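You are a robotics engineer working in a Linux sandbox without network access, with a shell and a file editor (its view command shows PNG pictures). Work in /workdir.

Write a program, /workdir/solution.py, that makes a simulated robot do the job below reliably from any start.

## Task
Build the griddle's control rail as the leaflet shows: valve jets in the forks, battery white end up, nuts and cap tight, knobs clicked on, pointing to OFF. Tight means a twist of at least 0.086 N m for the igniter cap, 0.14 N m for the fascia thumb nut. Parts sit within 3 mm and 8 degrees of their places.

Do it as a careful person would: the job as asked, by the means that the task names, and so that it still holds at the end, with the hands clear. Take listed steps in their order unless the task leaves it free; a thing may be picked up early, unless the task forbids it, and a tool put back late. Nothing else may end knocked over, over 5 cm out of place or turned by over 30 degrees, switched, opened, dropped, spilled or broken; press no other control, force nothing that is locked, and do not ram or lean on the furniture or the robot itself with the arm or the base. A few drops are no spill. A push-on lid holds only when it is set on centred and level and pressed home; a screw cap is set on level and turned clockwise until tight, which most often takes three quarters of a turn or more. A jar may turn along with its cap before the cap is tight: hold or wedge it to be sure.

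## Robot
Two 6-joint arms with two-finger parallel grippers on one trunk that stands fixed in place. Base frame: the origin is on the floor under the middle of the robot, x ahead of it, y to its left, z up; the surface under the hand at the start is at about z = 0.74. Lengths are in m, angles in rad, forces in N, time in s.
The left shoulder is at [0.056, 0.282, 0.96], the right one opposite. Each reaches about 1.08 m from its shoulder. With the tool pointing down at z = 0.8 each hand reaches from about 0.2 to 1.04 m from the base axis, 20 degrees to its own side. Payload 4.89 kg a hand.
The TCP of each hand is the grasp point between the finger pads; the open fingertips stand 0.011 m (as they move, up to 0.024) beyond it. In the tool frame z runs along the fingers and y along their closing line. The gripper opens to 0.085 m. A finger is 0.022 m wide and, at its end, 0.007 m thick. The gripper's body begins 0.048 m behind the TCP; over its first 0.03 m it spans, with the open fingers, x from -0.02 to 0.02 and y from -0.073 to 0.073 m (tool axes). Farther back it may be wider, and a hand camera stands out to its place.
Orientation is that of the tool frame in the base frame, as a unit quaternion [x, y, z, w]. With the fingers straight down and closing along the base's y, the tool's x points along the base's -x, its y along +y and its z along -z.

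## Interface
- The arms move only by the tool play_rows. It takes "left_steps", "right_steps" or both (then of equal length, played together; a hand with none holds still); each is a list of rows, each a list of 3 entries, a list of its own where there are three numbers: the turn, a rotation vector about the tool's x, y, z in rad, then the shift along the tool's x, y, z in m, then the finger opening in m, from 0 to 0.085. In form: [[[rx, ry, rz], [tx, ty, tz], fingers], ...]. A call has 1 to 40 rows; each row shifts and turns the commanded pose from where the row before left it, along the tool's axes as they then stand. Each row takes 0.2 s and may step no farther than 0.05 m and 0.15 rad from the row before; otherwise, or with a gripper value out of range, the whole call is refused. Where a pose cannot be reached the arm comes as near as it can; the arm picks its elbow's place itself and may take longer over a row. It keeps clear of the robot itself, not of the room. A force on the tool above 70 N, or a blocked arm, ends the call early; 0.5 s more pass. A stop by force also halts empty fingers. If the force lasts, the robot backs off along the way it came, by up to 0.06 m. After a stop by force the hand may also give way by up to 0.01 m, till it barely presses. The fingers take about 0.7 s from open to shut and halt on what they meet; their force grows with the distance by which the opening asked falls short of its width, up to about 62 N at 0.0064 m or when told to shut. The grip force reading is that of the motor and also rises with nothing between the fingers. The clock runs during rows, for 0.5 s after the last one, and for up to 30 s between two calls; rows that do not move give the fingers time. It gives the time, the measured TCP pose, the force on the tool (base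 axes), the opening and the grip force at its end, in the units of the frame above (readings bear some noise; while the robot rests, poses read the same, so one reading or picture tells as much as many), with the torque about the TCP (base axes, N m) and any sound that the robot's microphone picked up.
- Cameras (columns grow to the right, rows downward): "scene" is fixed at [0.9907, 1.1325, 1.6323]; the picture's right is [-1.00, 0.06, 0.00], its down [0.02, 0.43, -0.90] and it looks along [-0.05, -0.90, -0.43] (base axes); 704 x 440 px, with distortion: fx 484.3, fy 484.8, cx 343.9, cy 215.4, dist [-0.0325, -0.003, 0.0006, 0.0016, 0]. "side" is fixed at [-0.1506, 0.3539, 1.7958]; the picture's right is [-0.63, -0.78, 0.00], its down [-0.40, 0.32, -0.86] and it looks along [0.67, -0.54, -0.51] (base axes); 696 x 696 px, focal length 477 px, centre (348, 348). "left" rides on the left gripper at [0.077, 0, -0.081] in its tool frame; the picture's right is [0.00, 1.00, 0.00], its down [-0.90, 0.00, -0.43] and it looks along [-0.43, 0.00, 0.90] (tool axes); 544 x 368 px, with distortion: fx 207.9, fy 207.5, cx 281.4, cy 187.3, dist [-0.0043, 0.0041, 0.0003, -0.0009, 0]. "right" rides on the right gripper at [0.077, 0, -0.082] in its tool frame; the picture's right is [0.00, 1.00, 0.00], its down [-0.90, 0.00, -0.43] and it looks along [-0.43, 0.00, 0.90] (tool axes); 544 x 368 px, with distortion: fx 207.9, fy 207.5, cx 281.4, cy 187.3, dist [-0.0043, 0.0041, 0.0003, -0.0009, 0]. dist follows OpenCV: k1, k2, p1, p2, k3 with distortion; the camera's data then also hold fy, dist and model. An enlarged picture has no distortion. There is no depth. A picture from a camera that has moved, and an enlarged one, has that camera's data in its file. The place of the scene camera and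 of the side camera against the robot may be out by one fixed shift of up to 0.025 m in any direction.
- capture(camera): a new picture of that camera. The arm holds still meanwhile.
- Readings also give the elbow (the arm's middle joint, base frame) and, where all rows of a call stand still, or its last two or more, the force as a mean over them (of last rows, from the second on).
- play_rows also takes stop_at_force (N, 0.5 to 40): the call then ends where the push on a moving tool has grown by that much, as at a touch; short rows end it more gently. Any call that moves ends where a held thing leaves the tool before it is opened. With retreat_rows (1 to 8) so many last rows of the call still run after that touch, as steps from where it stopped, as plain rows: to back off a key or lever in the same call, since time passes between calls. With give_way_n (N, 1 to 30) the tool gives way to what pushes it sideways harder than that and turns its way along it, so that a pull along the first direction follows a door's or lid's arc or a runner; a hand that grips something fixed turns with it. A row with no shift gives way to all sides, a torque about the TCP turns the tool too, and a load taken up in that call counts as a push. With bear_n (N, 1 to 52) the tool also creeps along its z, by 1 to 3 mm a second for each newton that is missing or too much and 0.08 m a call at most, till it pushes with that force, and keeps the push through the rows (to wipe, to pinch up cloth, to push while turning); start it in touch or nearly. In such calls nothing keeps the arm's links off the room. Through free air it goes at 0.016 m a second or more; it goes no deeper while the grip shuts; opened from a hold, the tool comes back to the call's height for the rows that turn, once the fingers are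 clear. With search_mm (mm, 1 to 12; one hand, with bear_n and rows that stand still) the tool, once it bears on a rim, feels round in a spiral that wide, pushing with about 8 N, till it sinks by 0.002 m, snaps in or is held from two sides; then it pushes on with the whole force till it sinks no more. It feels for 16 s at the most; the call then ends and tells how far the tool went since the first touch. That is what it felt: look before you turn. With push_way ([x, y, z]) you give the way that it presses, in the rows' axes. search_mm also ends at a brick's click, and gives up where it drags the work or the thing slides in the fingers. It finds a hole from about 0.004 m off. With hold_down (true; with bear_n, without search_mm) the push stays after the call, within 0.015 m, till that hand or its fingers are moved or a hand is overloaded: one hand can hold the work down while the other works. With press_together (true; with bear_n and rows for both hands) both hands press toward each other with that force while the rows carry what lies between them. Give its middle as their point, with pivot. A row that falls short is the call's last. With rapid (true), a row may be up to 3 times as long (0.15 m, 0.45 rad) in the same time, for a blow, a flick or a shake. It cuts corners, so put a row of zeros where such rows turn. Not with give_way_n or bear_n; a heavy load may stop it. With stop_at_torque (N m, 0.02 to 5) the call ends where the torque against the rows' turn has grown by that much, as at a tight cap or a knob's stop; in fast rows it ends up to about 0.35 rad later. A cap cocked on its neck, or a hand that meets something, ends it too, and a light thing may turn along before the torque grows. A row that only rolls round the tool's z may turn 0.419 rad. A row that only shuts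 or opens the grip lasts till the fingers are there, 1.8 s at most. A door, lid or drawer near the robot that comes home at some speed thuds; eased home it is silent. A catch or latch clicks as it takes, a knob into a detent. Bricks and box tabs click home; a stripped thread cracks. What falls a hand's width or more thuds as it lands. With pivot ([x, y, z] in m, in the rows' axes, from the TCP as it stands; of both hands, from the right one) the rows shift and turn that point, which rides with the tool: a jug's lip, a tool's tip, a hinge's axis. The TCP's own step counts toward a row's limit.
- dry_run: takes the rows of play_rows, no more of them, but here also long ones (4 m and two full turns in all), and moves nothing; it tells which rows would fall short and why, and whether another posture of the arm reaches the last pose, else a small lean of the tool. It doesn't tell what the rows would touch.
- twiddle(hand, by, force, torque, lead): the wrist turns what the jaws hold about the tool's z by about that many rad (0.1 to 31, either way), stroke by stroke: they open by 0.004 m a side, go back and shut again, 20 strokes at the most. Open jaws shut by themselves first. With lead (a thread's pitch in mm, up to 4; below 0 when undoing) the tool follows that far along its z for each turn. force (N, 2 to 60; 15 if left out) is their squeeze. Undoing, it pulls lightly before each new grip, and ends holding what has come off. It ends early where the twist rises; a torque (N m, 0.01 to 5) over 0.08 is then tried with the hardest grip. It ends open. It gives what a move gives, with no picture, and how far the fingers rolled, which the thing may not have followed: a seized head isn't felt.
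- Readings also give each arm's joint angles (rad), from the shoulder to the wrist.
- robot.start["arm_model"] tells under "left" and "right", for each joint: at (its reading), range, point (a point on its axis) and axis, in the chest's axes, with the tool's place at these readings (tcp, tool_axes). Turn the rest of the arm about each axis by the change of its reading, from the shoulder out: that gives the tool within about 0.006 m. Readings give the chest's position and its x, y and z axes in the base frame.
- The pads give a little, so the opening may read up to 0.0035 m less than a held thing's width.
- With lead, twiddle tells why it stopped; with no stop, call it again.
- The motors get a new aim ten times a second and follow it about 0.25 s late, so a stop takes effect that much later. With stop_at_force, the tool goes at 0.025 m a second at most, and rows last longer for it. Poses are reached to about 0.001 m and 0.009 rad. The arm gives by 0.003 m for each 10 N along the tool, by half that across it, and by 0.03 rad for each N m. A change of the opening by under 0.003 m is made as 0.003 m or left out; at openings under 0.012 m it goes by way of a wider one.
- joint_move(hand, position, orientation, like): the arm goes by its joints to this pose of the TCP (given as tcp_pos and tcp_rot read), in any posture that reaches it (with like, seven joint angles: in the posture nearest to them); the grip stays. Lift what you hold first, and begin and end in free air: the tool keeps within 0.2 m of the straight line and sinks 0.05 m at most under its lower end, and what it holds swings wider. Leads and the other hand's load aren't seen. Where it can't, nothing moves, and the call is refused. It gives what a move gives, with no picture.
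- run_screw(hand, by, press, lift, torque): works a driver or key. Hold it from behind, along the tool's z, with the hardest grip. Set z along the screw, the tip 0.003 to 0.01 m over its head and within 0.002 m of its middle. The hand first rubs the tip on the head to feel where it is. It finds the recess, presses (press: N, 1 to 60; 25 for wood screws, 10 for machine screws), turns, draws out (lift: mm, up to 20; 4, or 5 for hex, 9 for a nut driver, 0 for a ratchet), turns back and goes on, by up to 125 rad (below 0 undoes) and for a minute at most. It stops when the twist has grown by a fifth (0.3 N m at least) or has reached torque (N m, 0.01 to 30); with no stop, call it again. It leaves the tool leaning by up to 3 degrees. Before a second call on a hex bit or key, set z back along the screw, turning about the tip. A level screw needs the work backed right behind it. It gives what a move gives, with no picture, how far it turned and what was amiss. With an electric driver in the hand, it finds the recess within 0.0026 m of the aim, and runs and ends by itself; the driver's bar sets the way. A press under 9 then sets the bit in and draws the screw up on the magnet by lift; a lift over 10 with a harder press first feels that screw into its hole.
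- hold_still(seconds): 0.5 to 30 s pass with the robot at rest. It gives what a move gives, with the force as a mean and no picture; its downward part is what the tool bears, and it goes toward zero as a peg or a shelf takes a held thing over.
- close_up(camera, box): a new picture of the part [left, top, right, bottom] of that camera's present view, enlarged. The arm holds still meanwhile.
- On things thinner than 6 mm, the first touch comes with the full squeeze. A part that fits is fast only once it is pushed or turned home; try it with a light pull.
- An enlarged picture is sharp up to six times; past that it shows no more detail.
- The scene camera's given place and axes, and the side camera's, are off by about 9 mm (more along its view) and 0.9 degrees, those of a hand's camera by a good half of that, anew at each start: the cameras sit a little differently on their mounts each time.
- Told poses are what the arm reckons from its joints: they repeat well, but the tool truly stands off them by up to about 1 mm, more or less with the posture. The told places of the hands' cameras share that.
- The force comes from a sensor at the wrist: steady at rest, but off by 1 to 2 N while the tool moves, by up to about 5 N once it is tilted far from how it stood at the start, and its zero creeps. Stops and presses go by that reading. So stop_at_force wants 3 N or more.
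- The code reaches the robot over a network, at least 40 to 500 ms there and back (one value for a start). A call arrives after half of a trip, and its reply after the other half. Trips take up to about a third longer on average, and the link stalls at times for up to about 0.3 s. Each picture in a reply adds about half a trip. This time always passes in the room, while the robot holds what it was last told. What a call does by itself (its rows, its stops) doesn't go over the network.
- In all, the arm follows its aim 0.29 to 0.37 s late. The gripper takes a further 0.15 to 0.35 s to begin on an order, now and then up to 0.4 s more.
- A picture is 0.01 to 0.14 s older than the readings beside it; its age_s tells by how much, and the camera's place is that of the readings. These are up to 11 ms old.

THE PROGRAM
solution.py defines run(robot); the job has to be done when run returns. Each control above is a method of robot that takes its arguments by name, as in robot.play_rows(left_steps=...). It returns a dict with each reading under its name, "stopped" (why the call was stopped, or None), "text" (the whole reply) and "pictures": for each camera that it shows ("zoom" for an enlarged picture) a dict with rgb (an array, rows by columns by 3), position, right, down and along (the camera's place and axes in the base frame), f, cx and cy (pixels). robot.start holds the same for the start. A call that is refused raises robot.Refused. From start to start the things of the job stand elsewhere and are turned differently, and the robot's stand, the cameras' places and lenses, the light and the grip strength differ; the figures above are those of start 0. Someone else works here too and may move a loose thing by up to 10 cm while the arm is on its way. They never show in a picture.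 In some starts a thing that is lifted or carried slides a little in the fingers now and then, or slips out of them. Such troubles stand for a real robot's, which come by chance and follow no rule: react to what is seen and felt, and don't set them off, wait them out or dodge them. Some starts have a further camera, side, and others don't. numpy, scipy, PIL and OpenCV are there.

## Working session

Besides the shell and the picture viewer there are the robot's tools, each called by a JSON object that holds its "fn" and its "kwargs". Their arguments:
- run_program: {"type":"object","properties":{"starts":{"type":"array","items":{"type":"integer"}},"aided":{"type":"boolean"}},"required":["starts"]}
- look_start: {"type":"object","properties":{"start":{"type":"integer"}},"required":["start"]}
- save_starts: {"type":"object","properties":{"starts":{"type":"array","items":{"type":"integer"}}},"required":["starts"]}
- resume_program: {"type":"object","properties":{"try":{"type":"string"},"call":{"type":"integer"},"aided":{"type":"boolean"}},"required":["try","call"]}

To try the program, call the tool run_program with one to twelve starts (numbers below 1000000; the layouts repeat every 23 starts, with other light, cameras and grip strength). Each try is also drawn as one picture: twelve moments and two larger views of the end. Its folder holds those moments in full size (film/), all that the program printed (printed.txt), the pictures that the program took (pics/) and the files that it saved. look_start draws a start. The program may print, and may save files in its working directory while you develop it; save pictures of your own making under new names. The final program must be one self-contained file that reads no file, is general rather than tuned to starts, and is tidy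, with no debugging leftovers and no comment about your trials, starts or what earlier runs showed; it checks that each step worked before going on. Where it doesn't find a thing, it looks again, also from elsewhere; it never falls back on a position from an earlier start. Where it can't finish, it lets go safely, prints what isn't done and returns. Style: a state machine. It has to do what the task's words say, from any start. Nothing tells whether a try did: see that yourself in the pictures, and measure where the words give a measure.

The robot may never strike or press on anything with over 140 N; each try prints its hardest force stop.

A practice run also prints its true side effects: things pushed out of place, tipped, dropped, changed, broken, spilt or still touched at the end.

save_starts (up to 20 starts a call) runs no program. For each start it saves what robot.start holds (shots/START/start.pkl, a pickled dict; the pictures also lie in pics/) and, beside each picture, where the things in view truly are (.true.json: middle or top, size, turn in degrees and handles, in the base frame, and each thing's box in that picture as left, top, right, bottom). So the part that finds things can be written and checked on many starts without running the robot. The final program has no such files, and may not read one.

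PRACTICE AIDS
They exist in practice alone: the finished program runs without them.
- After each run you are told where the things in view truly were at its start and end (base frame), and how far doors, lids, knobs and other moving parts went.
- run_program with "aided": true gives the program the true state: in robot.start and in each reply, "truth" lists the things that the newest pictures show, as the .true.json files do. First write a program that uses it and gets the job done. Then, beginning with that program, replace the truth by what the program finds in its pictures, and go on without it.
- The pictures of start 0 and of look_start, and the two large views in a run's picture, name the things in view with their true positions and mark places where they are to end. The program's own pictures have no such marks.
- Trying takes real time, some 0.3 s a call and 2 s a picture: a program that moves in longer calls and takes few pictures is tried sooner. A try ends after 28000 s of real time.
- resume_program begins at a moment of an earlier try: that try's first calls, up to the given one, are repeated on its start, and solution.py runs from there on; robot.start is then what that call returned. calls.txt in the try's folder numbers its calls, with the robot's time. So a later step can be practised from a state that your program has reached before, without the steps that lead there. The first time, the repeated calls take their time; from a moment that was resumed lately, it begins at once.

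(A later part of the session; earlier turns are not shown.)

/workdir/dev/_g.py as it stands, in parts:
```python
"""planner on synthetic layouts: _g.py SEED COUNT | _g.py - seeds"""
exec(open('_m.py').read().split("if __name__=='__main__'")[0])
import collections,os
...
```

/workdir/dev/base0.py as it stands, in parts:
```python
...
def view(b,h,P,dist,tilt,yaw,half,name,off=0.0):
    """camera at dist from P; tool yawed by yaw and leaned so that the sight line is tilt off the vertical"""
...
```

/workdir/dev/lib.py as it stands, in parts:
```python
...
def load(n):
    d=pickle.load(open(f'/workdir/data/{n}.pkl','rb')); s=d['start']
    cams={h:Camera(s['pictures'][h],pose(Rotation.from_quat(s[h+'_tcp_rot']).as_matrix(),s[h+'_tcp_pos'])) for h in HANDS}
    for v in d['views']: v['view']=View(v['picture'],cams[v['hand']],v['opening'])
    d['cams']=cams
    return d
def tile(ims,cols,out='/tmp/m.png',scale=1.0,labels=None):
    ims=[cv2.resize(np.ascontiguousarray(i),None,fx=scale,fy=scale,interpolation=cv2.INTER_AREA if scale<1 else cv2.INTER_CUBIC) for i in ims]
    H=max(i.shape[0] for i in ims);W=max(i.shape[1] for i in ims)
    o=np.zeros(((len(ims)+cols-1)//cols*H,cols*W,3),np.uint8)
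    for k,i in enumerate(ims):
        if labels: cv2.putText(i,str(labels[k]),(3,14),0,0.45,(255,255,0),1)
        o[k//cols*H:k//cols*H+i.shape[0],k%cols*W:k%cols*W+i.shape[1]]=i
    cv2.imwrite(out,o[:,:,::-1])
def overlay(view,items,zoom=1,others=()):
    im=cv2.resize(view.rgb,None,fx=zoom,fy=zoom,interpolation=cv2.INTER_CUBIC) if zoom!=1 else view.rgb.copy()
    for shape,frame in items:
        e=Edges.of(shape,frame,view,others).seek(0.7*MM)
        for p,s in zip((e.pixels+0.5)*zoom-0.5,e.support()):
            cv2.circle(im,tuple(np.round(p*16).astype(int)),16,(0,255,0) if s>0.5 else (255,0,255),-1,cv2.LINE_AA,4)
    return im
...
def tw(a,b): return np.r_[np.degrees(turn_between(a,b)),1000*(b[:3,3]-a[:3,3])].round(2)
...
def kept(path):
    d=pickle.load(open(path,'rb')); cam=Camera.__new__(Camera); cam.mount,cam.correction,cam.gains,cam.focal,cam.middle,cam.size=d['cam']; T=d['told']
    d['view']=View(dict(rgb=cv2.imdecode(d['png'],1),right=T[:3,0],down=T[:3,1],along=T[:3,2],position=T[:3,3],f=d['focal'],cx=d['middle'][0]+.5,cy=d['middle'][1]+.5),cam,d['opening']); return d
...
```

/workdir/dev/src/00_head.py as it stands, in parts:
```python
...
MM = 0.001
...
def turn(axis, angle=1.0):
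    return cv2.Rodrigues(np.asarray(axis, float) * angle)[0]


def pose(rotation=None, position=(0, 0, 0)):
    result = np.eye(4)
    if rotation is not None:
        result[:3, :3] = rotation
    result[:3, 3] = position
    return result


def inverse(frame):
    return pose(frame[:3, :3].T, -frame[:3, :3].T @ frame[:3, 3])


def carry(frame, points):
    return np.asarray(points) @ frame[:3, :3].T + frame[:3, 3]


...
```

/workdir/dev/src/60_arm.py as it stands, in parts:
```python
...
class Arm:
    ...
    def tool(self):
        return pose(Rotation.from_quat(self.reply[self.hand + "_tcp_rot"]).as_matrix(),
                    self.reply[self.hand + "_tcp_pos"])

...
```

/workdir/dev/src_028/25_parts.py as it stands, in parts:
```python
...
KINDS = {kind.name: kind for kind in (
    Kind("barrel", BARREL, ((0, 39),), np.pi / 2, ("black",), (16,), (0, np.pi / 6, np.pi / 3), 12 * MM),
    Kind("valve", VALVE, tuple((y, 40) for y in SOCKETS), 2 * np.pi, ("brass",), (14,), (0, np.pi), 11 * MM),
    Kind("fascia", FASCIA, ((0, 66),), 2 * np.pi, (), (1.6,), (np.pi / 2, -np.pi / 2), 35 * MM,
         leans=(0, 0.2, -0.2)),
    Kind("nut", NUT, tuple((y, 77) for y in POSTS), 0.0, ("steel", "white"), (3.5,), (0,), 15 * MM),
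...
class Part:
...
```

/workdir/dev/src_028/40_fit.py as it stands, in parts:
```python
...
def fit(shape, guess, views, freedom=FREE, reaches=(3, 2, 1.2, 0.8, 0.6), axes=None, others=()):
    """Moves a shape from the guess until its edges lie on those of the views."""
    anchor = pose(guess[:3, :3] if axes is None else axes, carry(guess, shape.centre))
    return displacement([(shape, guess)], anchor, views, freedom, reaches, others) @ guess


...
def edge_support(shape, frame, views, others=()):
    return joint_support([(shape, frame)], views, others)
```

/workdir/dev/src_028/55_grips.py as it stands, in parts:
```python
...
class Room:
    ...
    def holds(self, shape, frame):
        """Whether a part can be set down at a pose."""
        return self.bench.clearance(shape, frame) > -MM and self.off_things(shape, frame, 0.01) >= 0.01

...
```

View /tmp/m.png

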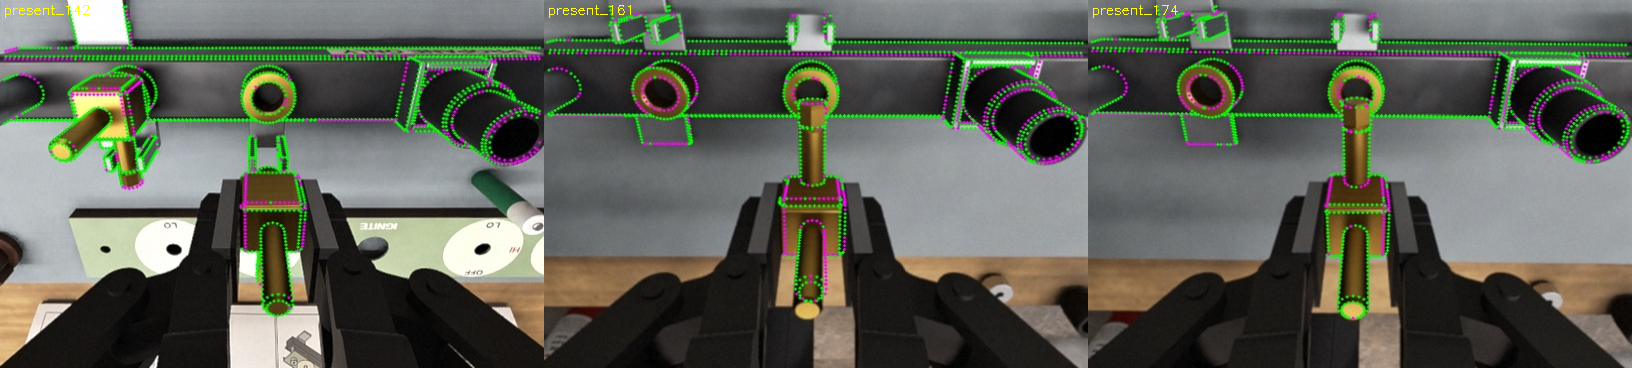

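```bash
cd /workdir/dev; cat src/40_fit.py; sed -n 1,101p src/30_camera.py
```

```text
# --------------------------------------------------------------------------
# Fitting shapes to the edges in pictures
# --------------------------------------------------------------------------

FAINT_EDGE = 0.012


@dataclass
class Edges:
    """A shape's edge samples in one view, and where the picture's edges lie across them."""
    view: View
    points: np.ndarray
    pixels: np.ndarray
    normals: np.ndarray
    scale: np.ndarray
    outline: np.ndarray
    offsets: np.ndarray = None
    strengths: np.ndarray = None

    @classmethod
    def of(cls, shape, frame, view, others=()):
        index, outline = shape.seen_edges(carry(inverse(frame), view.eye))
        points = carry(frame, shape.edge_points[index])
        pixels, depth = view.project(points)
        runs = view.project(points + MM * shape.tangents[index] @ frame[:3, :3].T)[0] - pixels
        lengths = np.linalg.norm(runs, axis=1)
        scale = view.focal / depth
        kept = view.shows(points, others=others) & (lengths > 0.3 * MM * scale)
        normals = runs[kept, ::-1] * [1, -1] / lengths[kept, None]
        return cls(view, points[kept], pixels[kept], normals, scale[kept], outline[kept])

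    def seek(self, reach, shift=(0, 0)):
        """Finds the likeliest edge within reach of each sample."""
        self.offsets, self.strengths = np.zeros((2, len(self.points)))
        if not len(self.points):
            return self
        span = max(reach * self.scale.mean(), 1.5)
        step = max(0.7, span / 10)
        steps = step * np.arange(-int(span / step) - 3, int(span / step) + 4)
        across = (self.pixels + shift)[:, None] + steps[:, None] * self.normals[:, None]
        along = (self.normals[:, ::-1] * [1, -1])[:, None] * max(1.0, 0.3 * MM * self.scale.mean())
        profile = sum(View.sample(self.view.tones, across + side * along) for side in (-1, 0, 1)) / 3
        slope = np.linalg.norm(profile[:, 2:] - profile[:, :-2], axis=2) / (2 * min(step, 1.2) * np.sqrt(3))
        before, here, after = slope[:, :-2], slope[:, 1:-1], slope[:, 2:]
        worth = np.where((here >= before) & (here > after) & (here > FAINT_EDGE),
                         np.sqrt(here) * np.exp(-(steps[2:-2] / span) ** 2), 0)
        rows, best = np.arange(len(worth)), worth.argmax(axis=1)
        before, here, after = before[rows, best], here[rows, best], after[rows, best]
        fine = 0.5 * (before - after) / np.minimum(before - 2 * here + after, -1e-9)
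        self.offsets = steps[2:-2][best] + step * np.clip(fine, -0.5, 0.5) + self.normals @ shift
        self.strengths = np.where(worth[rows, best] > 0, here / (here + 3 * FAINT_EDGE), 0)
        return self

    def weights(self, spread):
        """Robust weights, given how far off a true edge may still be."""
        sigma = np.hypot(0.5, spread * self.scale)
        return self.strengths / (sigma ** 2 * (1 + (self.offsets / sigma) ** 2) ** 2)

    def rates(self, frame):
        """How the offsets follow a turn and a shift of the shape, about and along a frame's axes."""
        camera = self.view.frame
        slope = (self.pixels - self.view.middle) / self.view.focal
        pull = np.column_stack([self.normals, -np.sum(self.normals * slope, axis=1)]) * self.scale[:, None]
        pull = pull @ camera[:3, :3].T @ frame[:3, :3]
        return np.hstack([np.cross(carry(inverse(frame), self.points), pull), pull])

    def support(self):
        """For each sample, how well an edge bears it out, from 0 to 1."""
        sigma = np.hypot(0.9, 0.3 * MM * self.scale)
        return np.minimum(1, 1.6 * self.strengths) * np.exp(-0.5 * (self.offsets / sigma) ** 2)


def edges_of(bodies, views, others):
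    return [Edges.of(*body, view, [*others, *bodies[:index], *bodies[index + 1:]])
            for index, body in enumerate(bodies) for view in views]


def moved(bodies, motion):
    return [(shape, motion @ frame) for shape, frame in bodies]


def twisted(twist):
    return pose(turn(twist[:3]), twist[3:])


def slack(tilt, yaw, across, height):
    """How far a pose may be from its guess: radians about, and metres along, the axes of its frame."""
    return np.array([tilt, tilt, yaw, across, across, height])


FREE = slack(0.5, 0.5, 0.02, 0.02)
EDGE_TRUST = 0.1


def robust_step(terms, so_far, spreads, reach):
    """The change of some unknowns that best closes the offsets of edges, each given with its rates.

    The unknowns, which have changed so far already, are held to their spreads.
    """
    total = np.zeros(len(spreads))
    for share in (1.0, 0.55, 0.3):
        matrix, vector = np.diag(spreads ** -2.0), -(so_far + total) / spreads ** 2
        for match, rates in terms:
            weighted = rates.T * EDGE_TRUST * match.weights(share * reach * MM)
            matrix, vector = matrix + weighted @ rates, vector + weighted @ match.offsets
        change = np.linalg.solve(matrix, vector)
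        total += change
        for match, rates in terms:
            match.offsets = match.offsets - rates @ change
    return total


def displacement(bodies, anchor, views, freedom, reaches, others=()):
    """The one motion, about an anchor, that brings the edges of shapes at their poses onto those of the views.

    Reaches are in millimetres.
    """
    twist, motion = np.zeros(6), np.eye(4)
    for reach in reaches:
        matches = [match.seek(reach * MM) for match in edges_of(moved(bodies, motion), views, others)]
        pivot = shifted(anchor, anchor[:3, :3] @ twist[3:])
        twist = twist + robust_step([(match, match.rates(pivot)) for match in matches], twist, freedom, reach)
        motion = anchor @ twisted(twist) @ inverse(anchor)
    return motion


def fit(shape, guess, views, freedom=FREE, reaches=(3, 2, 1.2, 0.8, 0.6), axes=None, others=()):
    """Moves a shape from the guess until its edges lie on those of the views."""
    anchor = pose(guess[:3, :3] if axes is None else axes, carry(guess, shape.centre))
    return displacement([(shape, guess)], anchor, views, freedom, reaches, others) @ guess


def joint_support(bodies, views, others=()):
    """The share of the edges of shapes at their poses that the views bear out; outlines count double."""
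    matches = [match.seek(0.7 * MM) for match in edges_of(bodies, views, others)]
    weights = np.concatenate([1.0 + match.outline for match in matches])
    return float(np.concatenate([match.support() for match in matches]) @ weights / max(weights.sum(), 30))


def edge_support(shape, frame, views, others=()):
    return joint_support([(shape, frame)], views, others)


# --------------------------------------------------------------------------
# Cameras
# --------------------------------------------------------------------------

def told_pose(picture):
    axes = np.array([picture["right"], picture["down"], picture["along"]], float).T
    return pose(Rotation.from_matrix(axes).as_matrix(), picture["position"])


class Camera:
    """A hand's camera, with the measured correction of its mount and the gains that undo its colour cast."""

    def __init__(self, picture, tool):
        self.mount = inverse(tool) @ told_pose(picture)
        self.correction, self.gains = np.eye(4), np.ones(3)
        self.focal, self.middle = picture["f"], np.array([picture["cx"], picture["cy"]])
        self.size = np.array(picture["rgb"].shape[1::-1])

    def box_round(self, tool, points):
        """The part of the camera's view that holds the points."""
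        local = carry(inverse(tool @ self.mount @ self.correction), points)
        pixels = np.clip(self.middle + self.focal * local[:, :2] / np.maximum(local[:, 2:], 0.02), 0, self.size)
        half = max(np.max(np.ptp(pixels, axis=0) / self.size), 1 / 6) * self.size / 2
        middle = np.clip((pixels.min(axis=0) + pixels.max(axis=0)) / 2, half, self.size - half)
        return np.round(np.concatenate([middle - half, middle + half])).astype(int).tolist()

    def tool_for(self, centre, distance, heading, slant, lean=0.0):
        """The tool pose from which the camera sees a point at that distance, heading and angle off the vertical."""
        rotation = turn(Z, heading) @ TOOL_DOWN @ turn(Y, -lean)
        sight = turn(Z, heading) @ [np.sin(slant), 0, -np.cos(slant)]
        return pose(rotation, centre - distance * sight - rotation @ self.mount[:3, 3])


class View:
    """One undistorted picture with the place it was taken from."""

    def __init__(self, picture, camera, opening):
        self.rgb = np.ascontiguousarray(picture["rgb"])
        self.camera, self.opening = camera, opening
        self.told = told_pose(picture)
        self.tool = self.told @ inverse(camera.mount)
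        self.focal = float(picture["f"])
        self.middle = np.array([picture["cx"], picture["cy"]]) - 0.5
        self.size = np.array(self.rgb.shape[1::-1])
        self.tones = cv2.GaussianBlur(np.log(self.rgb.astype(np.float32) + BLACK_LEVEL), (0, 0), 0.7)
        self.blockers = [(gripper_shape(opening, fingers_only=True), self.tool)]

    @property
    def frame(self):
        return self.told @ self.camera.correction

    @property
    def eye(self):
        return self.frame[:3, 3]

    def project(self, points):
        """Pixels and depths of points in the base frame."""
        local = carry(inverse(self.frame), points)
        depth = np.maximum(local[..., 2], 1e-3)
        return self.middle + self.focal * local[..., :2] / depth[..., None], depth

    def on_level(self, pixels, level):
        """Where the pixels' lines of sight meet a level plane."""
        pixels = np.asarray(pixels, float)
        rays = np.concatenate([(pixels - self.middle) / self.focal, np.ones(pixels.shape[:-1] + (1,))], axis=-1)
        rays = rays @ self.frame[:3, :3].T
        return self.eye + rays * (level - self.eye[2]) / np.minimum(rays[..., 2:], -1e-3)

    def shows(self, points, border=3, others=()):
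        """Whether points lie in the picture and behind neither the gripper nor other things."""
        pixels, _ = self.project(points)
        shown = np.all((pixels > border) & (pixels < self.size - 1 - border), axis=1)
        for shape, frame in [*self.blockers, *others]:
            back = inverse(frame)
            shown[shown] = ~shape.hides(carry(back, points[shown]), carry(back, self.eye))
        return shown

    def balanced(self):
        """The picture without colour cast, at an even exposure."""
        rgb = (self.rgb * self.camera.gains).astype(np.float32)
        return rgb * (BOARD_GREY / max(np.percentile(rgb[::3, ::3, 1], 65), 1.0))

    def outlines(self, things, zoom=1.0):
        """A mask of the pixels that shapes at their poses cover."""
        mask = np.zeros(np.round(self.size[::-1] * zoom).astype(int), np.uint8)
        for shape, frame in things:
            for solid in shape.solids:
                pixels, depth = self.project(carry(frame, solid.corners))
                if depth.min() > 0.01:
                    corners = np.clip((pixels + 0.5) * zoom - 0.5, -4000, 4000)
                    cv2.fillConvexPoly(mask, cv2.convexHull(np.round(corners * 4).astype(np.int32)), 1, shift=2)
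        return mask

    @staticmethod
    def sample(image, pixels):
        pixels = np.asarray(pixels, np.float32)
        grid = pixels if pixels.ndim == 3 else pixels[None]
        values = cv2.remap(image, grid[..., 0], grid[..., 1], cv2.INTER_LINEAR, borderMode=cv2.BORDER_REPLICATE)
        return values if pixels.ndim == 3 else values[0]
```

```bash
cd /workdir/dev; cat > _w.py <<'EOF'
from lib import *
import sys
d=kept(sys.argv[1]); view=d['view']; kind=KINDS[d['kind']]; held=Part(kind,d['frame']); tool=view.tool
shape, centre = held.kind.shape, carry(tool, held.centre)
spin = 0.01 if held.kind.name in ("valve", "fascia") else 0.1
def trial(pitch, slide, give):
    guess = pose(turn(tool[:3, 1], pitch), centre + slide) @ pose(None, -centre) @ tool @ held.frame
    frame = fit(shape, guess, [view], np.array([0.01, give, spin, 0.003, 0.0006, 0.003]), axes=tool[:3, :3])
    return Part(held.kind, frame, edge_support(shape, frame, [view]))
slides = [-depth * MM * Z for depth in (0, 3, 6, 9, 12)] + [aside * MM * tool[:3, 0] for aside in (-5, -2.5, 2.5)]
pitches = np.array([0, 1, -1, 2, -2]) * 0.006 / shape.radius
print(np.degrees(pitches))
ims=[]
for give,ps in ((0.006,[0]),(0.06,pitches)):
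  for p in ps:
    for s in slides:
        b=trial(p,s,give)
        if b.score>0.5: print(give,round(np.degrees(p),1),(1000*s).round(1),round(b.score,2),tw(pose(None, held.centre), pose(tool[:3, :3].T @ b.frame[:3, :3] @ held.frame[:3, :3].T, carry(inverse(tool), b.centre))))
b=trial(0,slides[0],0.006); c=trial(0,slides[0],0.06)
tile([overlay(view,[(shape,tool@held.frame)],2),overlay(view,[b.body],2),overlay(view,[c.body],2)],3,scale=0.6)
EOF
python3 _w.py ../runs/033_start100/hold_161.pk
```

```text
[  0.       8.7852  -8.7852  17.5703 -17.5703]
0.006 0.0 [0. 0. 0.] 0.51 [ 0.03 -0.   -0.13  0.97 -0.51 -0.48]
0.006 0.0 [ 2.5  0.  -0. ] 0.52 [ 0.02 -0.01 -0.1   1.39 -0.55 -0.96]
0.06 0.0 [0. 0. 0.] 0.56 [-0.06 -1.2  -0.11  0.97 -0.67 -0.75]
0.06 0.0 [-0. -0. -9.] 0.5 [-0.17 -0.04  0.03 -1.39 -0.87  9.5 ]
0.06 0.0 [ 2.5  0.  -0. ] 0.55 [-0.07 -1.07 -0.08  1.42 -0.64 -1.22]
0.06 -8.8 [0. 0. 0.] 0.59 [-0.06 -8.2  -0.13  1.03 -0.72  0.06]
0.06 -8.8 [-0. -0. -3.] 0.6 [-0.03 -8.81 -0.16  0.44 -0.73  1.53]
0.06 -8.8 [-2.5 -0.   0. ] 0.53 [-0.04 -8.68 -0.12 -1.09 -0.8  -0.12]
0.06 -8.8 [ 2.5  0.  -0. ] 0.64 [ -0.06 -10.05  -0.14   1.74  -0.74  -0.34]
0.06 -17.6 [-5. -0.  0.] 0.52 [ -0.08 -18.06  -0.15  -4.24  -0.87  -0.21]
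0.06 -17.6 [-2.5 -0.   0. ] 0.54 [  0.03 -17.23  -0.11  -2.26  -0.87  -0.74]
```

View /tmp/m.png

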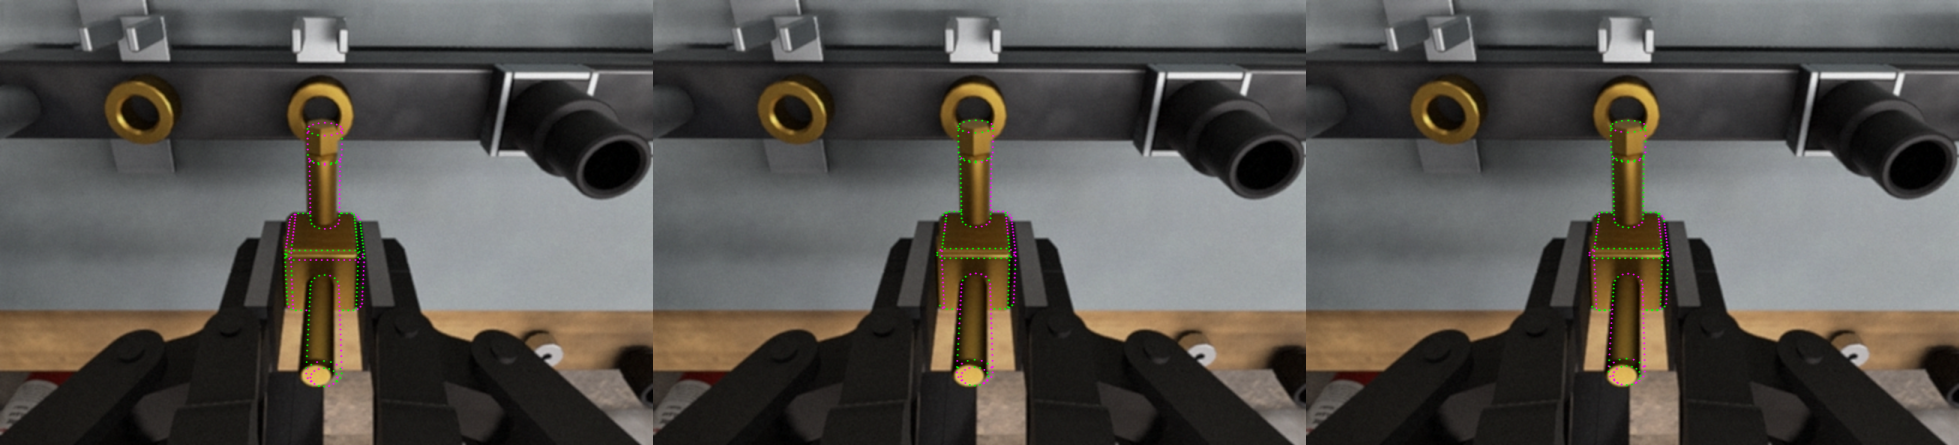

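```bash
cd /workdir/dev; ls ../runs/03[0-9]*/hold_*.pk ../runs/02[6-9]*/hold_*.pk | wc -l; cat > _w.py <<'EOF'
from lib import *
import sys,glob
from multiprocessing import Pool
cv2.setNumThreads(1)
def one(path):
    d=kept(path); view=d['view']; kind=KINDS[d['kind']]; held=Part(kind,d['frame']); tool=view.tool
    shape, centre = held.kind.shape, carry(tool, held.centre)
    spin = 0.01 if held.kind.name in ("valve", "fascia") else 0.1
    def trial(pitch, slide, give):
        guess = pose(turn(tool[:3, 1], pitch), centre + slide) @ pose(None, -centre) @ tool @ held.frame
        frame = fit(shape, guess, [view], np.array([0.01, give, spin, 0.003, 0.0006, 0.003]), axes=tool[:3, :3])
        return Part(held.kind, frame, edge_support(shape, frame, [view]))
    slides = [-depth * MM * Z for depth in (0, 3, 6, 9, 12)] + [aside * MM * tool[:3, 0] for aside in (-5, -2.5, 2.5)]
    pitches = np.array([0, 1, -1, 2, -2]) * 0.006 / shape.radius
    def rel(b): return tw(pose(None, held.centre), pose(tool[:3, :3].T @ b.frame[:3, :3] @ held.frame[:3, :3].T, carry(inverse(tool), b.centre)))
    res={}
    t0=time.process_time()
    for ay in (0,-1.1,1.1):
        for k,s in enumerate(slides):
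            b=trial(0,s+ay*MM*tool[:3,1],0.006); res['s',ay,0,k]=(b.score,rel(b))
            for j,p in enumerate(pitches):
                b=trial(p,s+ay*MM*tool[:3,1],0.06); res['a',ay,j,k]=(b.score,rel(b))
    return path,d['kind'],res,time.process_time()-t0
if __name__=='__main__':
    files=sorted(glob.glob('../runs/033*/hold_*.pk')+glob.glob('../runs/028*/hold_*.pk'))
    with Pool(2) as p: out=p.map(one,files,chunksize=4)
    pickle.dump(out,open('/tmp/holds.pk','wb'))
EOF
OMP_NUM_THREADS=1 OPENBLAS_NUM_THREADS=1 timeout 570 python3 _w.py; ls -la /tmp/holds.pk
```

```text
963
-rw-r--r-- 1 agent agent 9123472 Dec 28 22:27 /tmp/holds.pk
```

```bash
cd /workdir/dev; cat > _x.py <<'EOF'
import pickle,numpy as np
np.set_printoptions(precision=2,suppress=True,linewidth=200)
out=pickle.load(open('/tmp/holds.pk','rb'))
print(len(out), np.mean([o[3] for o in out]))
def pick(res,ays):
    s=max((v for k,v in res.items() if k[0]=='s' and k[1] in ays),key=lambda v:v[0])
    a=max((v for k,v in res.items() if k[0]=='a' and k[1] in ays),key=lambda v:v[0])
    return (a,'A') if a[0]>s[0]+0.06 else (s,'S')
n=0
for path,kind,res,t in out:
    (o,ot),(w,wt)=pick(res,(0,)),pick(res,(0,-1.1,1.1))
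    d=np.abs(o[1]-w[1])
    if d[1]>2 or d[3]>1 or d[5]>1.5 or d[4]>0.5:
        n+=1; print(path[8:],kind,ot,round(o[0],2),o[1],'->',wt,round(w[0],2),w[1])
print(n)
print('askew ones')
for path,kind,res,t in out:
    (w,wt)=pick(res,(0,-1.1,1.1))
    if wt=='A' and abs(w[1][1])>2.5: print(path[8:],kind,wt,round(w[0],2),w[1], round(max(v[0] for k,v in res.items() if k[0]=='s'),2))
EOF
python3 _x.py
```

```text
586 1.4079682228259394
028_start48/hold_171.pk valve S 0.56 [ 0.06 -0.   -0.04  1.33  0.04 -1.22] -> S 0.74 [-0.06  0.05  0.01 -0.07 -1.28  0.64]
028_start48/hold_189.pk valve S 0.66 [-0.14 -0.01 -0.01 -1.23 -0.29 -0.05] -> S 0.72 [ 0.31 -0.   -0.02 -0.96 -0.89 -0.32]
028_start48/hold_247.pk nut S 0.73 [-0.01  0.01 -0.12 -2.22 -0.53  1.57] -> S 0.9 [-0.01  0.    0.   -2.44 -1.04  1.86]
028_start48/hold_277.pk nut S 0.65 [-0.02  0.01  0.12 -0.61 -0.19 -1.64] -> S 0.84 [-0.01  0.01 -0.03 -2.51 -1.06  0.75]
028_start52/hold_126.pk valve S 0.65 [-0.17 -0.05 -0.06 -2.29 -0.5   2.41] -> S 0.76 [ 0.23 -0.03  0.02 -2.51 -1.07  2.63]
028_start52/hold_264.pk nut S 0.76 [-0.    0.01 -0.32 -0.48 -0.33  0.37] -> S 0.89 [-0.01  0.01 -0.29 -1.97 -1.05  2.29]
028_start52/hold_301.pk nut S 0.74 [-0.   -0.   -0.3  -1.2  -0.35  1.75] -> S 0.86 [-0.   -0.    0.13 -1.42 -1.04  2.05]
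028_start54/hold_211.pk valve S 0.63 [ 0.06  0.01 -0.09  0.6  -0.27 -0.07] -> S 0.8 [ 0.03  0.01 -0.01 -0.25 -0.96  1.06]
028_start54/hold_267.pk nut S 0.78 [-0.02 -0.01 -0.29 -1.27 -0.39  8.35] -> S 0.88 [-0.03  0.    0.08 -1.51 -0.99  8.62]
028_start54/hold_429.pk nut S 0.82 [ 0.02  0.01 -0.02 -0.47 -0.25 -0.27] -> S 0.9 [-0.04 -0.01 -0.01 -1.81 -0.92  1.38]
028_start54/hold_731.pk nut S 0.79 [ 0.02 -0.   -0.35 -1.53 -0.35  2.04] -> S 0.9 [-0.03  0.   -0.12 -0.92 -0.86  1.29]
028_start61/hold_228.pk valve S 0.55 [ 0.02  0.01 -0.07  0.66 -0.28  0.01] -> S 0.79 [-0.13  0.04 -0.04 -0.01 -1.27  0.83]
028_start61/hold_365.pk nut S 0.75 [-0.01  0.01  0.05 -2.09 -0.58  1.12] -> S 0.9 [-0.02  0.   -0.02 -1.74 -1.11  0.87]
028_start61/hold_397.pk battery S 0.73 [ 0.04  0.01 -4.21 -0.06 -0.19 -0.4 ] -> S 0.82 [ 0.01  0.   -0.93 -1.06 -1.3   0.35]
028_start65/hold_163.pk valve S 0.52 [-0.08  0.03  0.12 -0.16 -0.69 -0.13] -> S 0.77 [-0.36  0.05 -0.15  0.48 -1.35 -0.89]
028_start65/hold_193.pk valve S 0.59 [ 0.09 -0.   -0.05  0.16  0.05  0.04] -> S 0.72 [ 0.01 -0.   -0.05 -0.11 -1.25  0.41]
028_start65/hold_211.pk valve S 0.55 [-0.12  0.   -0.03 -1.07 -0.59 -1.45] -> S 0.67 [-0.02  0.03 -0.03 -1.56 -1.19 -0.82]
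028_start65/hold_326.pk nut S 0.77 [-0.03  0.01 -0.06 -2.35 -0.45  0.38] -> S 0.85 [-0.02  0.01  0.04 -1.48 -1.   -0.62]
028_start69/hold_157.pk valve S 0.65 [-0.02  0.   -0.1   0.1  -0.57  1.54] -> S 0.73 [-0.41 -0.06  0.17  0.67 -1.2   0.71]
028_start69/hold_186.pk valve A 0.73 [-0.26  6.39 -0.02 -2.05 -0.74  5.68] -> A 0.75 [ 0.1   2.95  0.03 -0.07 -1.12  2.56]
028_start69/hold_204.pk valve S 0.58 [ 0.07 -0.   -0.03 -0.75  0.01  1.48] -> S 0.79 [-0.15  0.    0.07 -0.69 -1.31  1.51]
028_start69/hold_248.pk nut S 0.53 [-0.03  0.   -0.18 -1.76 -0.19 10.83] -> S 0.76 [ 0.01 -0.01 -0.1  -1.43 -0.97 10.58]
028_start69/hold_264.pk nut S 0.82 [-0.02  0.   -0.19 -0.32 -0.5  -0.14] -> S 0.86 [-0.    0.01 -0.55 -0.52 -1.02  0.23]
028_start69/hold_294.pk nut S 0.69 [-0.    0.   -0.01 -0.43 -0.06 -0.81] -> S 0.88 [-0.04  0.01 -0.21 -2.98 -1.02  2.3 ]
028_start73/hold_104.pk barrel S 0.55 [ 0.01  0.01 -3.16 -0.89 -0.48  0.35] -> S 0.84 [-0.13 -0.02 -0.05 -0.37 -1.51 -0.26]
028_start73/hold_119.pk barrel S 0.54 [ 0.04  0.03 -2.24 -1.14 -0.68  0.53] -> S 0.76 [ 0.01 -0.02 -0.3  -0.97 -1.31  0.64]
028_start73/hold_165.pk valve S 0.54 [-0.12 -0.01 -0.02 -0.39 -0.3  -0.46] -> S 0.79 [-0.31 -0.02 -0.05 -1.18 -1.79  0.55]
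028_start73/hold_183.pk valve S 0.58 [-0.19 -0.05 -0.04  1.42 -0.97 -0.62] -> S 0.79 [-0.13 -0.02  0.09  0.66 -1.53  0.04]
028_start73/hold_204.pk valve S 0.52 [-0.16  0.02 -0.05  3.25 -0.63  0.26] -> A 0.72 [-0.1   3.79 -0.04  0.92 -1.44  5.15]
028_start73/hold_220.pk valve S 0.52 [-0.17 -0.03 -0.05  1.63 -0.29 -0.72] -> S 0.72 [-0.3  -0.02 -0.07  0.02 -1.58  1.17]
028_start73/hold_238.pk valve S 0.59 [-0.26 -0.01 -0.08 -1.71 -0.78  1.14] -> S 0.73 [ 0.07  0.01 -0.04 -1.94 -1.31  1.35]
028_start73/hold_278.pk fascia A 0.69 [ 0.07  1.08  0.19 -0.16 -0.71  5.91] -> A 0.8 [ 0.1   1.02 -0.03 -1.01 -1.44  6.61]
028_start73/hold_312.pk nut S 0.5 [-0.    0.    0.08 -0.15 -0.08 -0.44] -> S 0.84 [ 0.    0.    0.08 -1.65 -1.35  1.12]
028_start73/hold_341.pk nut S 0.5 [-0.01 -0.    0.03 -1.59 -0.28  0.39] -> S 0.86 [-0.    0.01 -0.05 -2.08 -1.33  1.73]
028_start73/hold_411.pk knob S 0.6 [-0.14  0.01  1.63  0.18 -0.89  1.06] -> S 0.78 [-0.02  0.02 -0.16 -0.18 -1.42  1.63]
028_start73/hold_431.pk knob S 0.55 [-0.08  0.    2.38 -0.58 -0.64 -0.2 ] -> S 0.78 [-0.    0.04 -0.38 -1.25 -1.42  1.04]
028_start73/hold_478.pk knob S 0.52 [-0.08  0.   -3.22 -1.63 -0.27  0.04] -> S 0.78 [-0.    0.01  0.45 -1.89 -1.4   0.65]
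028_start73/hold_484.pk knob S 0.59 [-0.08 -0.01  0.1  -0.1  -0.61  0.23] -> S 0.75 [ 0.12 -0.01  1.72 -0.72 -1.15  1.15]
028_start73/hold_500.pk knob S 0.51 [-0.08  0.02 -2.73 -0.56 -0.37 -0.54] -> S 0.78 [-0.01 -0.   -1.28 -1.35 -1.41  0.63]
028_start88/hold_160.pk valve S 0.6 [-0.13  0.01  0.01 -1.01 -0.37  0.3 ] -> S 0.72 [ 0.35  0.02  0.09 -1.26 -1.11  0.54]
028_start88/hold_194.pk valve S 0.49 [-0.26 -0.03 -0.03 -0.21 -0.58 -0.45] -> S 0.72 [-0.12  0.01 -0.04 -0.76 -1.33  0.08]
028_start88/hold_212.pk valve S 0.63 [-0.14 -0.01 -0.01 -1.92 -0.4   0.1 ] -> S 0.73 [ 0.31 -0.    0.12 -2.15 -1.04  0.33]
028_start88/hold_269.pk nut S 0.7 [-0.01  0.01 -0.3  -0.14 -0.29  0.01] -> S 0.88 [-0.    0.01 -0.36 -2.08 -1.07  2.33]
028_start88/hold_299.pk nut S 0.62 [ 0.   -0.01  0.1  -1.4  -0.5   1.2 ] -> S 0.88 [-0.04  0.   -0.08 -1.84 -1.15  1.5 ]
033_start100/hold_161.pk valve A 0.64 [ -0.06 -10.05  -0.14   1.74  -0.74  -0.34] -> S 0.71 [-0.25 -0.04  0.16  1.23 -1.2  -0.82]
033_start100/hold_195.pk valve A 0.63 [-0.04 -8.99 -0.14 -0.14 -0.81  2.39] -> S 0.74 [-0.27 -0.02  0.11  0.34 -1.21  0.26]
033_start100/hold_252.pk nut S 0.81 [ 0.   -0.    0.11 -2.51 -0.53  1.99] -> S 0.87 [-0.04  0.02 -0.04 -2.93 -1.05  2.21]
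033_start100/hold_333.pk cap S 0.78 [ 0.01  0.02 -0.02 -6.61  0.19  8.4 ] -> S 0.84 [ 0.    0.02 -0.12  1.21 -0.98  0.05]
033_start100/hold_351.pk cap S 0.81 [-0.01  0.02  0.28 -0.63 -0.24  0.29] -> S 0.9 [-0.    0.03  0.43 -0.46 -1.11  0.12]
033_start101/hold_440.pk battery S 0.7 [-0.04 -0.    0.09 -1.3   0.62  0.73] -> S 0.9 [-0.32 -0.01  0.33 -0.65  1.12 -0.01]
033_start103/hold_331.pk battery S 0.75 [-0.02  0.01  2.01 -0.79  0.3   0.04] -> S 0.82 [-0.01  0.01  0.97 -1.21  0.88  0.51]
033_start104/hold_122.pk valve A 0.73 [ 0.04 -7.9  -0.01 -0.64  0.63  6.93] -> A 0.8 [-0.08 -6.98 -0.16 -1.64  0.89  8.45]
033_start104/hold_238.pk valve S 0.59 [-0.17 -0.01  0.11 -1.39  0.69  1.65] -> S 0.76 [ 0.38 -0.04 -0.13 -0.94  1.28  1.26]
033_start104/hold_595.pk nut S 0.56 [-0.04  0.    1.05 -1.07  0.05 -0.83] -> S 0.68 [-0.01 -0.    0.27 -2.01  1.    0.45]
033_start104/hold_610.pk nut S 0.74 [ 0.01  0.    0.16 -2.    0.44  1.27] -> S 0.89 [ 0.02  0.01 -0.18 -2.52  1.11  1.74]
033_start104/hold_641.pk battery S 0.65 [-0.   -0.01  0.57 -2.47  0.53  0.17] -> S 0.76 [-0.   -0.01  0.07 -0.94  1.13 -1.21]
033_start104/hold_672.pk cap S 0.77 [-0.   -0.    0.22  0.22  0.29 -1.9 ] -> S 0.81 [ 0.   -0.01  0.33  0.11  1.07 -1.76]
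033_start105/hold_159.pk valve S 0.63 [ 0.22 -0.03  0.06 -1.66  0.65 -0.68] -> S 0.75 [ 0.14  0.01  0.06 -1.54  1.21 -0.88]
033_start105/hold_179.pk valve S 0.61 [-0.01 -0.01 -0.03  0.48  0.63  3.03] -> S 0.74 [-0.45  0.01  0.2  -0.11  1.17  3.65]
033_start105/hold_185.pk valve S 0.65 [-0.04 -0.01  0.04 -0.28  0.12  0.11] -> S 0.67 [-0.04 -0.    0.09 -0.08  0.98 -0.05]
033_start105/hold_200.pk valve S 0.57 [-0.1   0.01  0.17 -0.63  0.9  -0.14] -> S 0.81 [ 0.49 -0.04 -0.23 -0.6   1.51 -0.14]
033_start105/hold_298.pk nut S 0.64 [ 0.01  0.   -0.38 -0.47  0.41 -0.77] -> S 0.88 [-0.03  0.02  0.17 -1.98  1.24  0.88]
033_start105/hold_345.pk cap S 0.63 [ 0.02 -0.02 -0.17  1.58  0.58 -1.38] -> S 0.88 [ 0.18 -0.02  0.68 -0.06  1.31  0.49]
033_start105/hold_417.pk knob S 0.68 [ 0.12  0.   -1.4  -0.18  0.71  0.16] -> S 0.84 [ 0.    0.06  0.18 -0.75  1.29  1.05]
033_start106/hold_119.pk valve S 0.64 [ 0.04 -0.03 -0.01  1.54  0.2   0.05] -> S 0.79 [ 0.28 -0.01  0.07  1.13  1.55  0.55]
033_start106/hold_179.pk valve S 0.53 [ 0.12 -0.02  0.07 -1.79  0.74 -0.31] -> S 0.8 [ 0.28 -0.    0.02 -1.71  1.4  -0.44]
033_start106/hold_292.pk nut S 0.73 [-0.    0.02  1.66 -2.93  0.52  4.15] -> S 0.87 [-0.   -0.    0.04 -1.19  0.99  2.16]
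033_start106/hold_311.pk nut S 0.56 [0.01 0.   1.36 1.43 0.25 1.25] -> S 0.8 [-0.01  0.01  0.03 -2.95  1.1   7.48]
033_start106/hold_325.pk nut S 0.63 [ 0.01  0.01  0.32 -1.86  0.44  4.71] -> S 0.89 [-0.01 -0.01 -0.31 -2.22  1.14  5.26]
033_start106/hold_331.pk nut S 0.74 [-0.    0.01 -0.14 -2.31  0.36  3.03] -> S 0.84 [ 0.01 -0.   -0.01 -1.91  0.93  2.59]
033_start106/hold_377.pk cap S 0.75 [ 0.01  0.02 -0.52  1.91  0.24 -1.65] -> S 0.86 [-0.   -0.01 -0.27  1.35  1.14 -1.03]
033_start106/hold_493.pk knob A 0.72 [ 0.08  2.32 -1.14  0.64  0.65  0.08] -> S 0.71 [ 0.04  0.08 -1.97  0.47  0.99  0.06]
033_start108/hold_148.pk valve S 0.57 [-0.03 -0.01  0.08  0.81  0.52 -0.24] -> S 0.73 [ 0.24 -0.   -0.11  0.65  1.14 -0.13]
033_start108/hold_166.pk valve S 0.54 [-0.01  0.03 -0.03 -1.52  0.2   2.08] -> S 0.74 [ 0.13  0.03  0.03  0.1   1.22 -0.12]
033_start108/hold_393.pk cap S 0.79 [ 0.02 -0.    1.78 -0.26  0.22  1.05] -> S 0.84 [-0.01 -0.02 -1.06 -0.58  0.87  1.82]
033_start110/hold_119.pk barrel A 0.69 [-0.   -1.94  0.79 -0.14  0.6  -0.89] -> S 0.82 [ 0.18 -0.09  0.09 -2.28  1.18  2.25]
033_start110/hold_161.pk valve S 0.64 [ 0.2  -0.    0.02  1.6   0.58 -0.25] -> S 0.78 [ 0.34  0.   -0.    1.33  1.12  0.02]
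033_start110/hold_343.pk nut S 0.75 [ 0.02  0.01  0.16 -1.57  0.32  1.1 ] -> S 0.9 [ 0.01  0.    0.02 -2.14  1.18  1.94]
033_start110/hold_389.pk nut S 0.79 [-0.01  0.01  0.19 -2.04  0.38  0.86] -> S 0.87 [ 0.05  0.01  0.21 -1.27  0.93 -0.14]
033_start111/hold_187.pk valve S 0.52 [-0.15  0.01 -0.04 -0.16 -0.6  -0.3 ] -> S 0.8 [-0.33 -0.   -0.06  0.13 -1.3  -0.79]
033_start111/hold_337.pk nut S 0.77 [ 0.    0.01  0.07 -2.28 -0.52  0.99] -> S 0.86 [-0.01 -0.   -0.21 -1.26 -1.01 -0.11]
033_start113/hold_388.pk battery S 0.72 [-0.    0.02  0.04 -0.77 -0.07 -0.28] -> S 0.78 [-0.    0.01  0.62 -0.68 -0.68 -0.4 ]
033_start114/hold_209.pk valve S 0.74 [ 0.3  -0.09 -0.02 -0.81  0.72  0.12] -> S 0.81 [-0.23 -0.02  0.07 -1.22  1.23  0.48]
033_start114/hold_271.pk nut S 0.75 [ 0.02  0.01  0.11 -0.25  0.51 -0.43] -> S 0.91 [ 0.01 -0.    0.29 -1.97  1.22  1.61]
033_start114/hold_306.pk nut S 0.67 [-0.    0.    0.39 -1.64  0.47  1.08] -> S 0.89 [ 0.   -0.    0.59 -2.21  1.05  1.8 ]
033_start114/hold_324.pk nut S 0.72 [ 0.02 -0.01  2.38 -1.97  0.53  2.51] -> S 0.84 [ 0.   -0.01  0.76 -0.66  1.07  0.67]
033_start114/hold_338.pk nut S 0.63 [ 0.03  0.    0.17 -1.44  0.4   2.64] -> S 0.83 [-0.   -0.   -0.06 -1.97  1.06  3.42]
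033_start114/hold_370.pk battery S 0.71 [-0.07 -0.05 -0.62 -0.75  0.2  -0.47] -> S 0.73 [ 0.37 -0.02  0.69 -1.33  0.72  0.34]
033_start114/hold_386.pk cap S 0.76 [ 0.    0.1  -0.33  1.03  0.25 -0.71] -> S 0.82 [ 0.01  0.06 -0.33  0.7   1.03 -0.34]
033_start114/hold_404.pk cap S 0.8 [ 0.03  0.03  3.41 -0.81  0.5   2.45] -> A 0.9 [-0.02  2.67 -0.26 -0.49  1.08  2.84]
033_start114/hold_581.pk knob S 0.56 [ 0.02  0.    4.67 -1.23  0.28  5.11] -> S 0.83 [ 0.01 -0.03  0.33 -1.22  1.53  1.35]
033_start114/hold_599.pk knob S 0.67 [-0.08  0.03  2.39  1.19  0.51  0.71] -> A 0.78 [-0.21  3.12 -0.38  0.76  0.94  1.52]
92
askew ones
028_start59/hold_174.pk valve A 0.77 [-0.19 -2.78  0.01  0.91  0.65 11.9 ] 0.69
028_start69/hold_186.pk valve A 0.75 [ 0.1   2.95  0.03 -0.07 -1.12  2.56] 0.65
028_start73/hold_204.pk valve A 0.72 [-0.1   3.79 -0.04  0.92 -1.44  5.15] 0.6
033_start100/hold_167.pk valve A 0.74 [-0.27  8.62  0.11 -0.08 -0.41 -1.4 ] 0.6
033_start100/hold_201.pk valve A 0.72 [-0.29  8.44  0.07 -0.17 -0.39 -1.31] 0.61
033_start101/hold_551.pk knob A 0.82 [ 0.29  2.95  0.27 -0.07  0.71  2.14] 0.73
033_start104/hold_122.pk valve A 0.8 [-0.08 -6.98 -0.16 -1.64  0.89  8.45] 0.66
033_start104/hold_169.pk valve A 0.61 [ -0.08 -16.88   0.02   1.41  -0.16   9.54] 0.52
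033_start104/hold_178.pk valve A 0.74 [-0.34 10.75  0.11 -1.34  0.72  1.36] 0.63
033_start110/hold_193.pk valve A 0.8 [-0.29  2.8   0.09  1.02  0.71  2.99] 0.67
033_start114/hold_404.pk cap A 0.9 [-0.02  2.67 -0.26 -0.49  1.08  2.84] 0.82
033_start114/hold_599.pk knob A 0.78 [-0.21  3.12 -0.38  0.76  0.94  1.52] 0.71
```

```bash
cd /workdir/dev; cat > _x.py <<'EOF'
import pickle,numpy as np,re,collections
np.set_printoptions(precision=2,suppress=True,linewidth=200)
out=pickle.load(open('/tmp/holds.pk','rb'))
def pick(res,ays):
    s=max((v for k,v in res.items() if k[0]=='s' and k[1] in ays),key=lambda v:v[0])
    a=max((v for k,v in res.items() if k[0]=='a' and k[1] in ays),key=lambda v:v[0])
    return (a,'A') if a[0]>s[0]+0.06 else (s,'S')
G=collections.defaultdict(list); logs={}
for path,kind,res,t in out:
    run=path.split('/')[2]; n=int(re.search(r'hold_(\d+)',path)[1])
    if run not in logs: logs[run]=open(f'../runs/{run}/log.txt').read()
    m=re.search(rf'\[{n}\]    \* close_up (\w+)',logs[run])
    first=re.search(rf'\[{n-2}\] STATE line_up|\[{n-3}\] STATE line_up',logs[run]) 
    (w,wt)=pick(res,(0,-1.1,1.1))
    if first and kind in('valve','barrel','fascia','knob','battery','cap') and abs(w[1][5])<3: G[run,m[1]].append(w[1][3:])
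for k,v in G.items():
    v=np.array(v); print(k,len(v),np.median(v,0),v.std(0))
EOF
python3 _x.py; grep -n "MARGINS =\|def opening_for" -A3 src/*.py
```

```text
('028_start33', 'right') 10 [-0.59 -0.23  0.97] [0.61 0.11 0.67]
('028_start33', 'left') 2 [ 0.39 -0.63 -0.11] [0.34 0.38 0.04]
('028_start43', 'left') 6 [-0.09 -0.33  0.03] [0.59 0.13 0.53]
('028_start43', 'right') 6 [-0.14 -0.53  0.91] [0.16 0.2  0.37]
('028_start47', 'left') 5 [-1.4  -0.1   0.58] [0.58 0.09 0.56]
('028_start47', 'right') 6 [-0.81  0.01  0.98] [0.26 0.22 0.43]
('028_start48', 'right') 10 [-1.02 -1.06  0.91] [0.69 0.11 0.72]
('028_start48', 'left') 2 [-0.03 -1.15 -0.01] [0.04 0.14 0.65]
('028_start52', 'right') 9 [-0.78 -0.9   1.48] [0.93 0.22 0.56]
('028_start52', 'left') 2 [-0.02 -0.77  0.15] [0.17 0.11 0.92]
('028_start54', 'right') 4 [-0.12 -0.68 -0.25] [1.04 0.17 0.85]
('028_start54', 'left') 2 [ 0.35 -1.08 -0.05] [0.07 0.01 0.15]
('028_start59', 'left') 6 [-0.04  0.85  0.51] [0.85 0.09 0.5 ]
('028_start59', 'right') 5 [-1.42  0.52  0.98] [0.37 0.25 0.4 ]
('028_start61', 'right') 7 [-0.76 -1.1   0.57] [0.87 0.08 0.28]
('028_start61', 'left') 5 [-0.65 -0.64 -0.13] [0.62 0.16 0.54]
('028_start65', 'right') 10 [-0.89 -0.99  1.22] [1.04 0.23 0.95]
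('028_start65', 'left') 1 [ 1.52 -1.14  1.26] [0. 0. 0.]
('028_start69', 'left') 3 [-0.22 -1.08  0.43] [0.24 0.11 0.58]
('028_start69', 'right') 9 [-0.69 -0.91  1.34] [0.5  0.21 0.63]
('028_start73', 'right') 10 [-0.77 -1.38  1.1 ] [0.74 0.41 0.58]
('028_start73', 'left') 2 [-0.26 -1.66  0.3 ] [0.92 0.13 0.26]
('028_start88', 'right') 11 [-0.96 -1.04  0.76] [0.48 0.19 0.77]
('028_start88', 'left') 1 [ 0.4  -0.82  0.18] [0. 0. 0.]
('033_start100', 'right') 10 [-0.11 -1.05  0.56] [0.72 0.1  0.68]
('033_start100', 'left') 4 [ 0.34 -0.56 -0.14] [0.4  0.64 0.39]
('033_start101', 'right') 13 [0.02 0.82 0.67] [0.53 0.36 0.66]
('033_start101', 'left') 2 [-2.49  0.31  0.88] [1.11 0.03 0.22]
('033_start103', 'left') 3 [-1.16  0.76  0.87] [0.5  0.14 0.56]
('033_start103', 'right') 8 [-0.91  0.74  0.29] [0.55 0.25 0.92]
('033_start104', 'left') 15 [-1.14  0.76  0.05] [0.98 0.34 0.86]
('033_start104', 'right') 3 [-0.41  1.09  1.26] [0.34 0.21 0.48]
('033_start105', 'left') 6 [-0.81  0.81  0.59] [0.68 0.17 0.85]
('033_start105', 'right') 5 [-0.6   1.31  0.49] [0.76 0.13 0.46]
('033_start106', 'left') 9 [-0.05  1.07  0.08] [1.25 0.13 0.29]
('033_start106', 'right') 3 [-0.3   1.2   0.55] [1.55 0.16 0.25]
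('033_start108', 'left') 3 [ 0.1   1.14 -0.12] [0.8  0.11 0.68]
('033_start108', 'right') 9 [-0.79  0.68  1.87] [0.61 0.24 0.74]
('033_start110', 'right') 9 [-0.03  1.1   0.83] [0.79 0.11 0.72]
('033_start110', 'left') 2 [0.76 0.92 0.42] [0.57 0.21 0.4 ]
('033_start111', 'right') 10 [-0.38 -0.81  1.05] [0.66 0.18 0.7 ]
('033_start111', 'left') 1 [ 0.32 -1.04  0.62] [0. 0. 0.]
('033_start113', 'right') 10 [-0.53 -0.09  0.54] [0.54 0.12 0.54]
('033_start113', 'left') 2 [-0.76 -0.4   0.8 ] [0.05 0.07 0.23]
('033_start114', 'left') 6 [-0.18  1.06 -0.47] [0.84 0.08 0.57]
('033_start114', 'right') 6 [-1.08  1.15  0.55] [0.68 0.17 0.26]
('033_start99', 'right') 10 [-0.51  0.68  0.62] [0.56 0.19 0.7 ]
('033_start99', 'left') 2 [-0.44  0.58  0.38] [0.12 0.37 0.43]
src/10_kin.py:10:    MARGINS = np.array([0.1, 0.1, 0.17, 0.1, 0.1, 0.06])
src/10_kin.py-11-
src/10_kin.py-12-    def __init__(self, start, hand):
src/10_kin.py-13-        model = start["arm_model"][hand]
--
src/55_grips.py:171:def opening_for(width, margin):
src/55_grips.py-172-    return min(width + 2 * (margin + 1.5 * MM), WIDE_OPEN)
src/55_grips.py-173-
src/55_grips.py-174-
--
src/70_plan.py:6:MARGINS = (4 * MM, 2.5 * MM, 1.2 * MM)
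src/70_plan.py-7-STEEPEST = np.radians(62)
src/70_plan.py-8-HOVER, EASY_REACH = 22 * MM, 0.89
src/70_plan.py-9-
```

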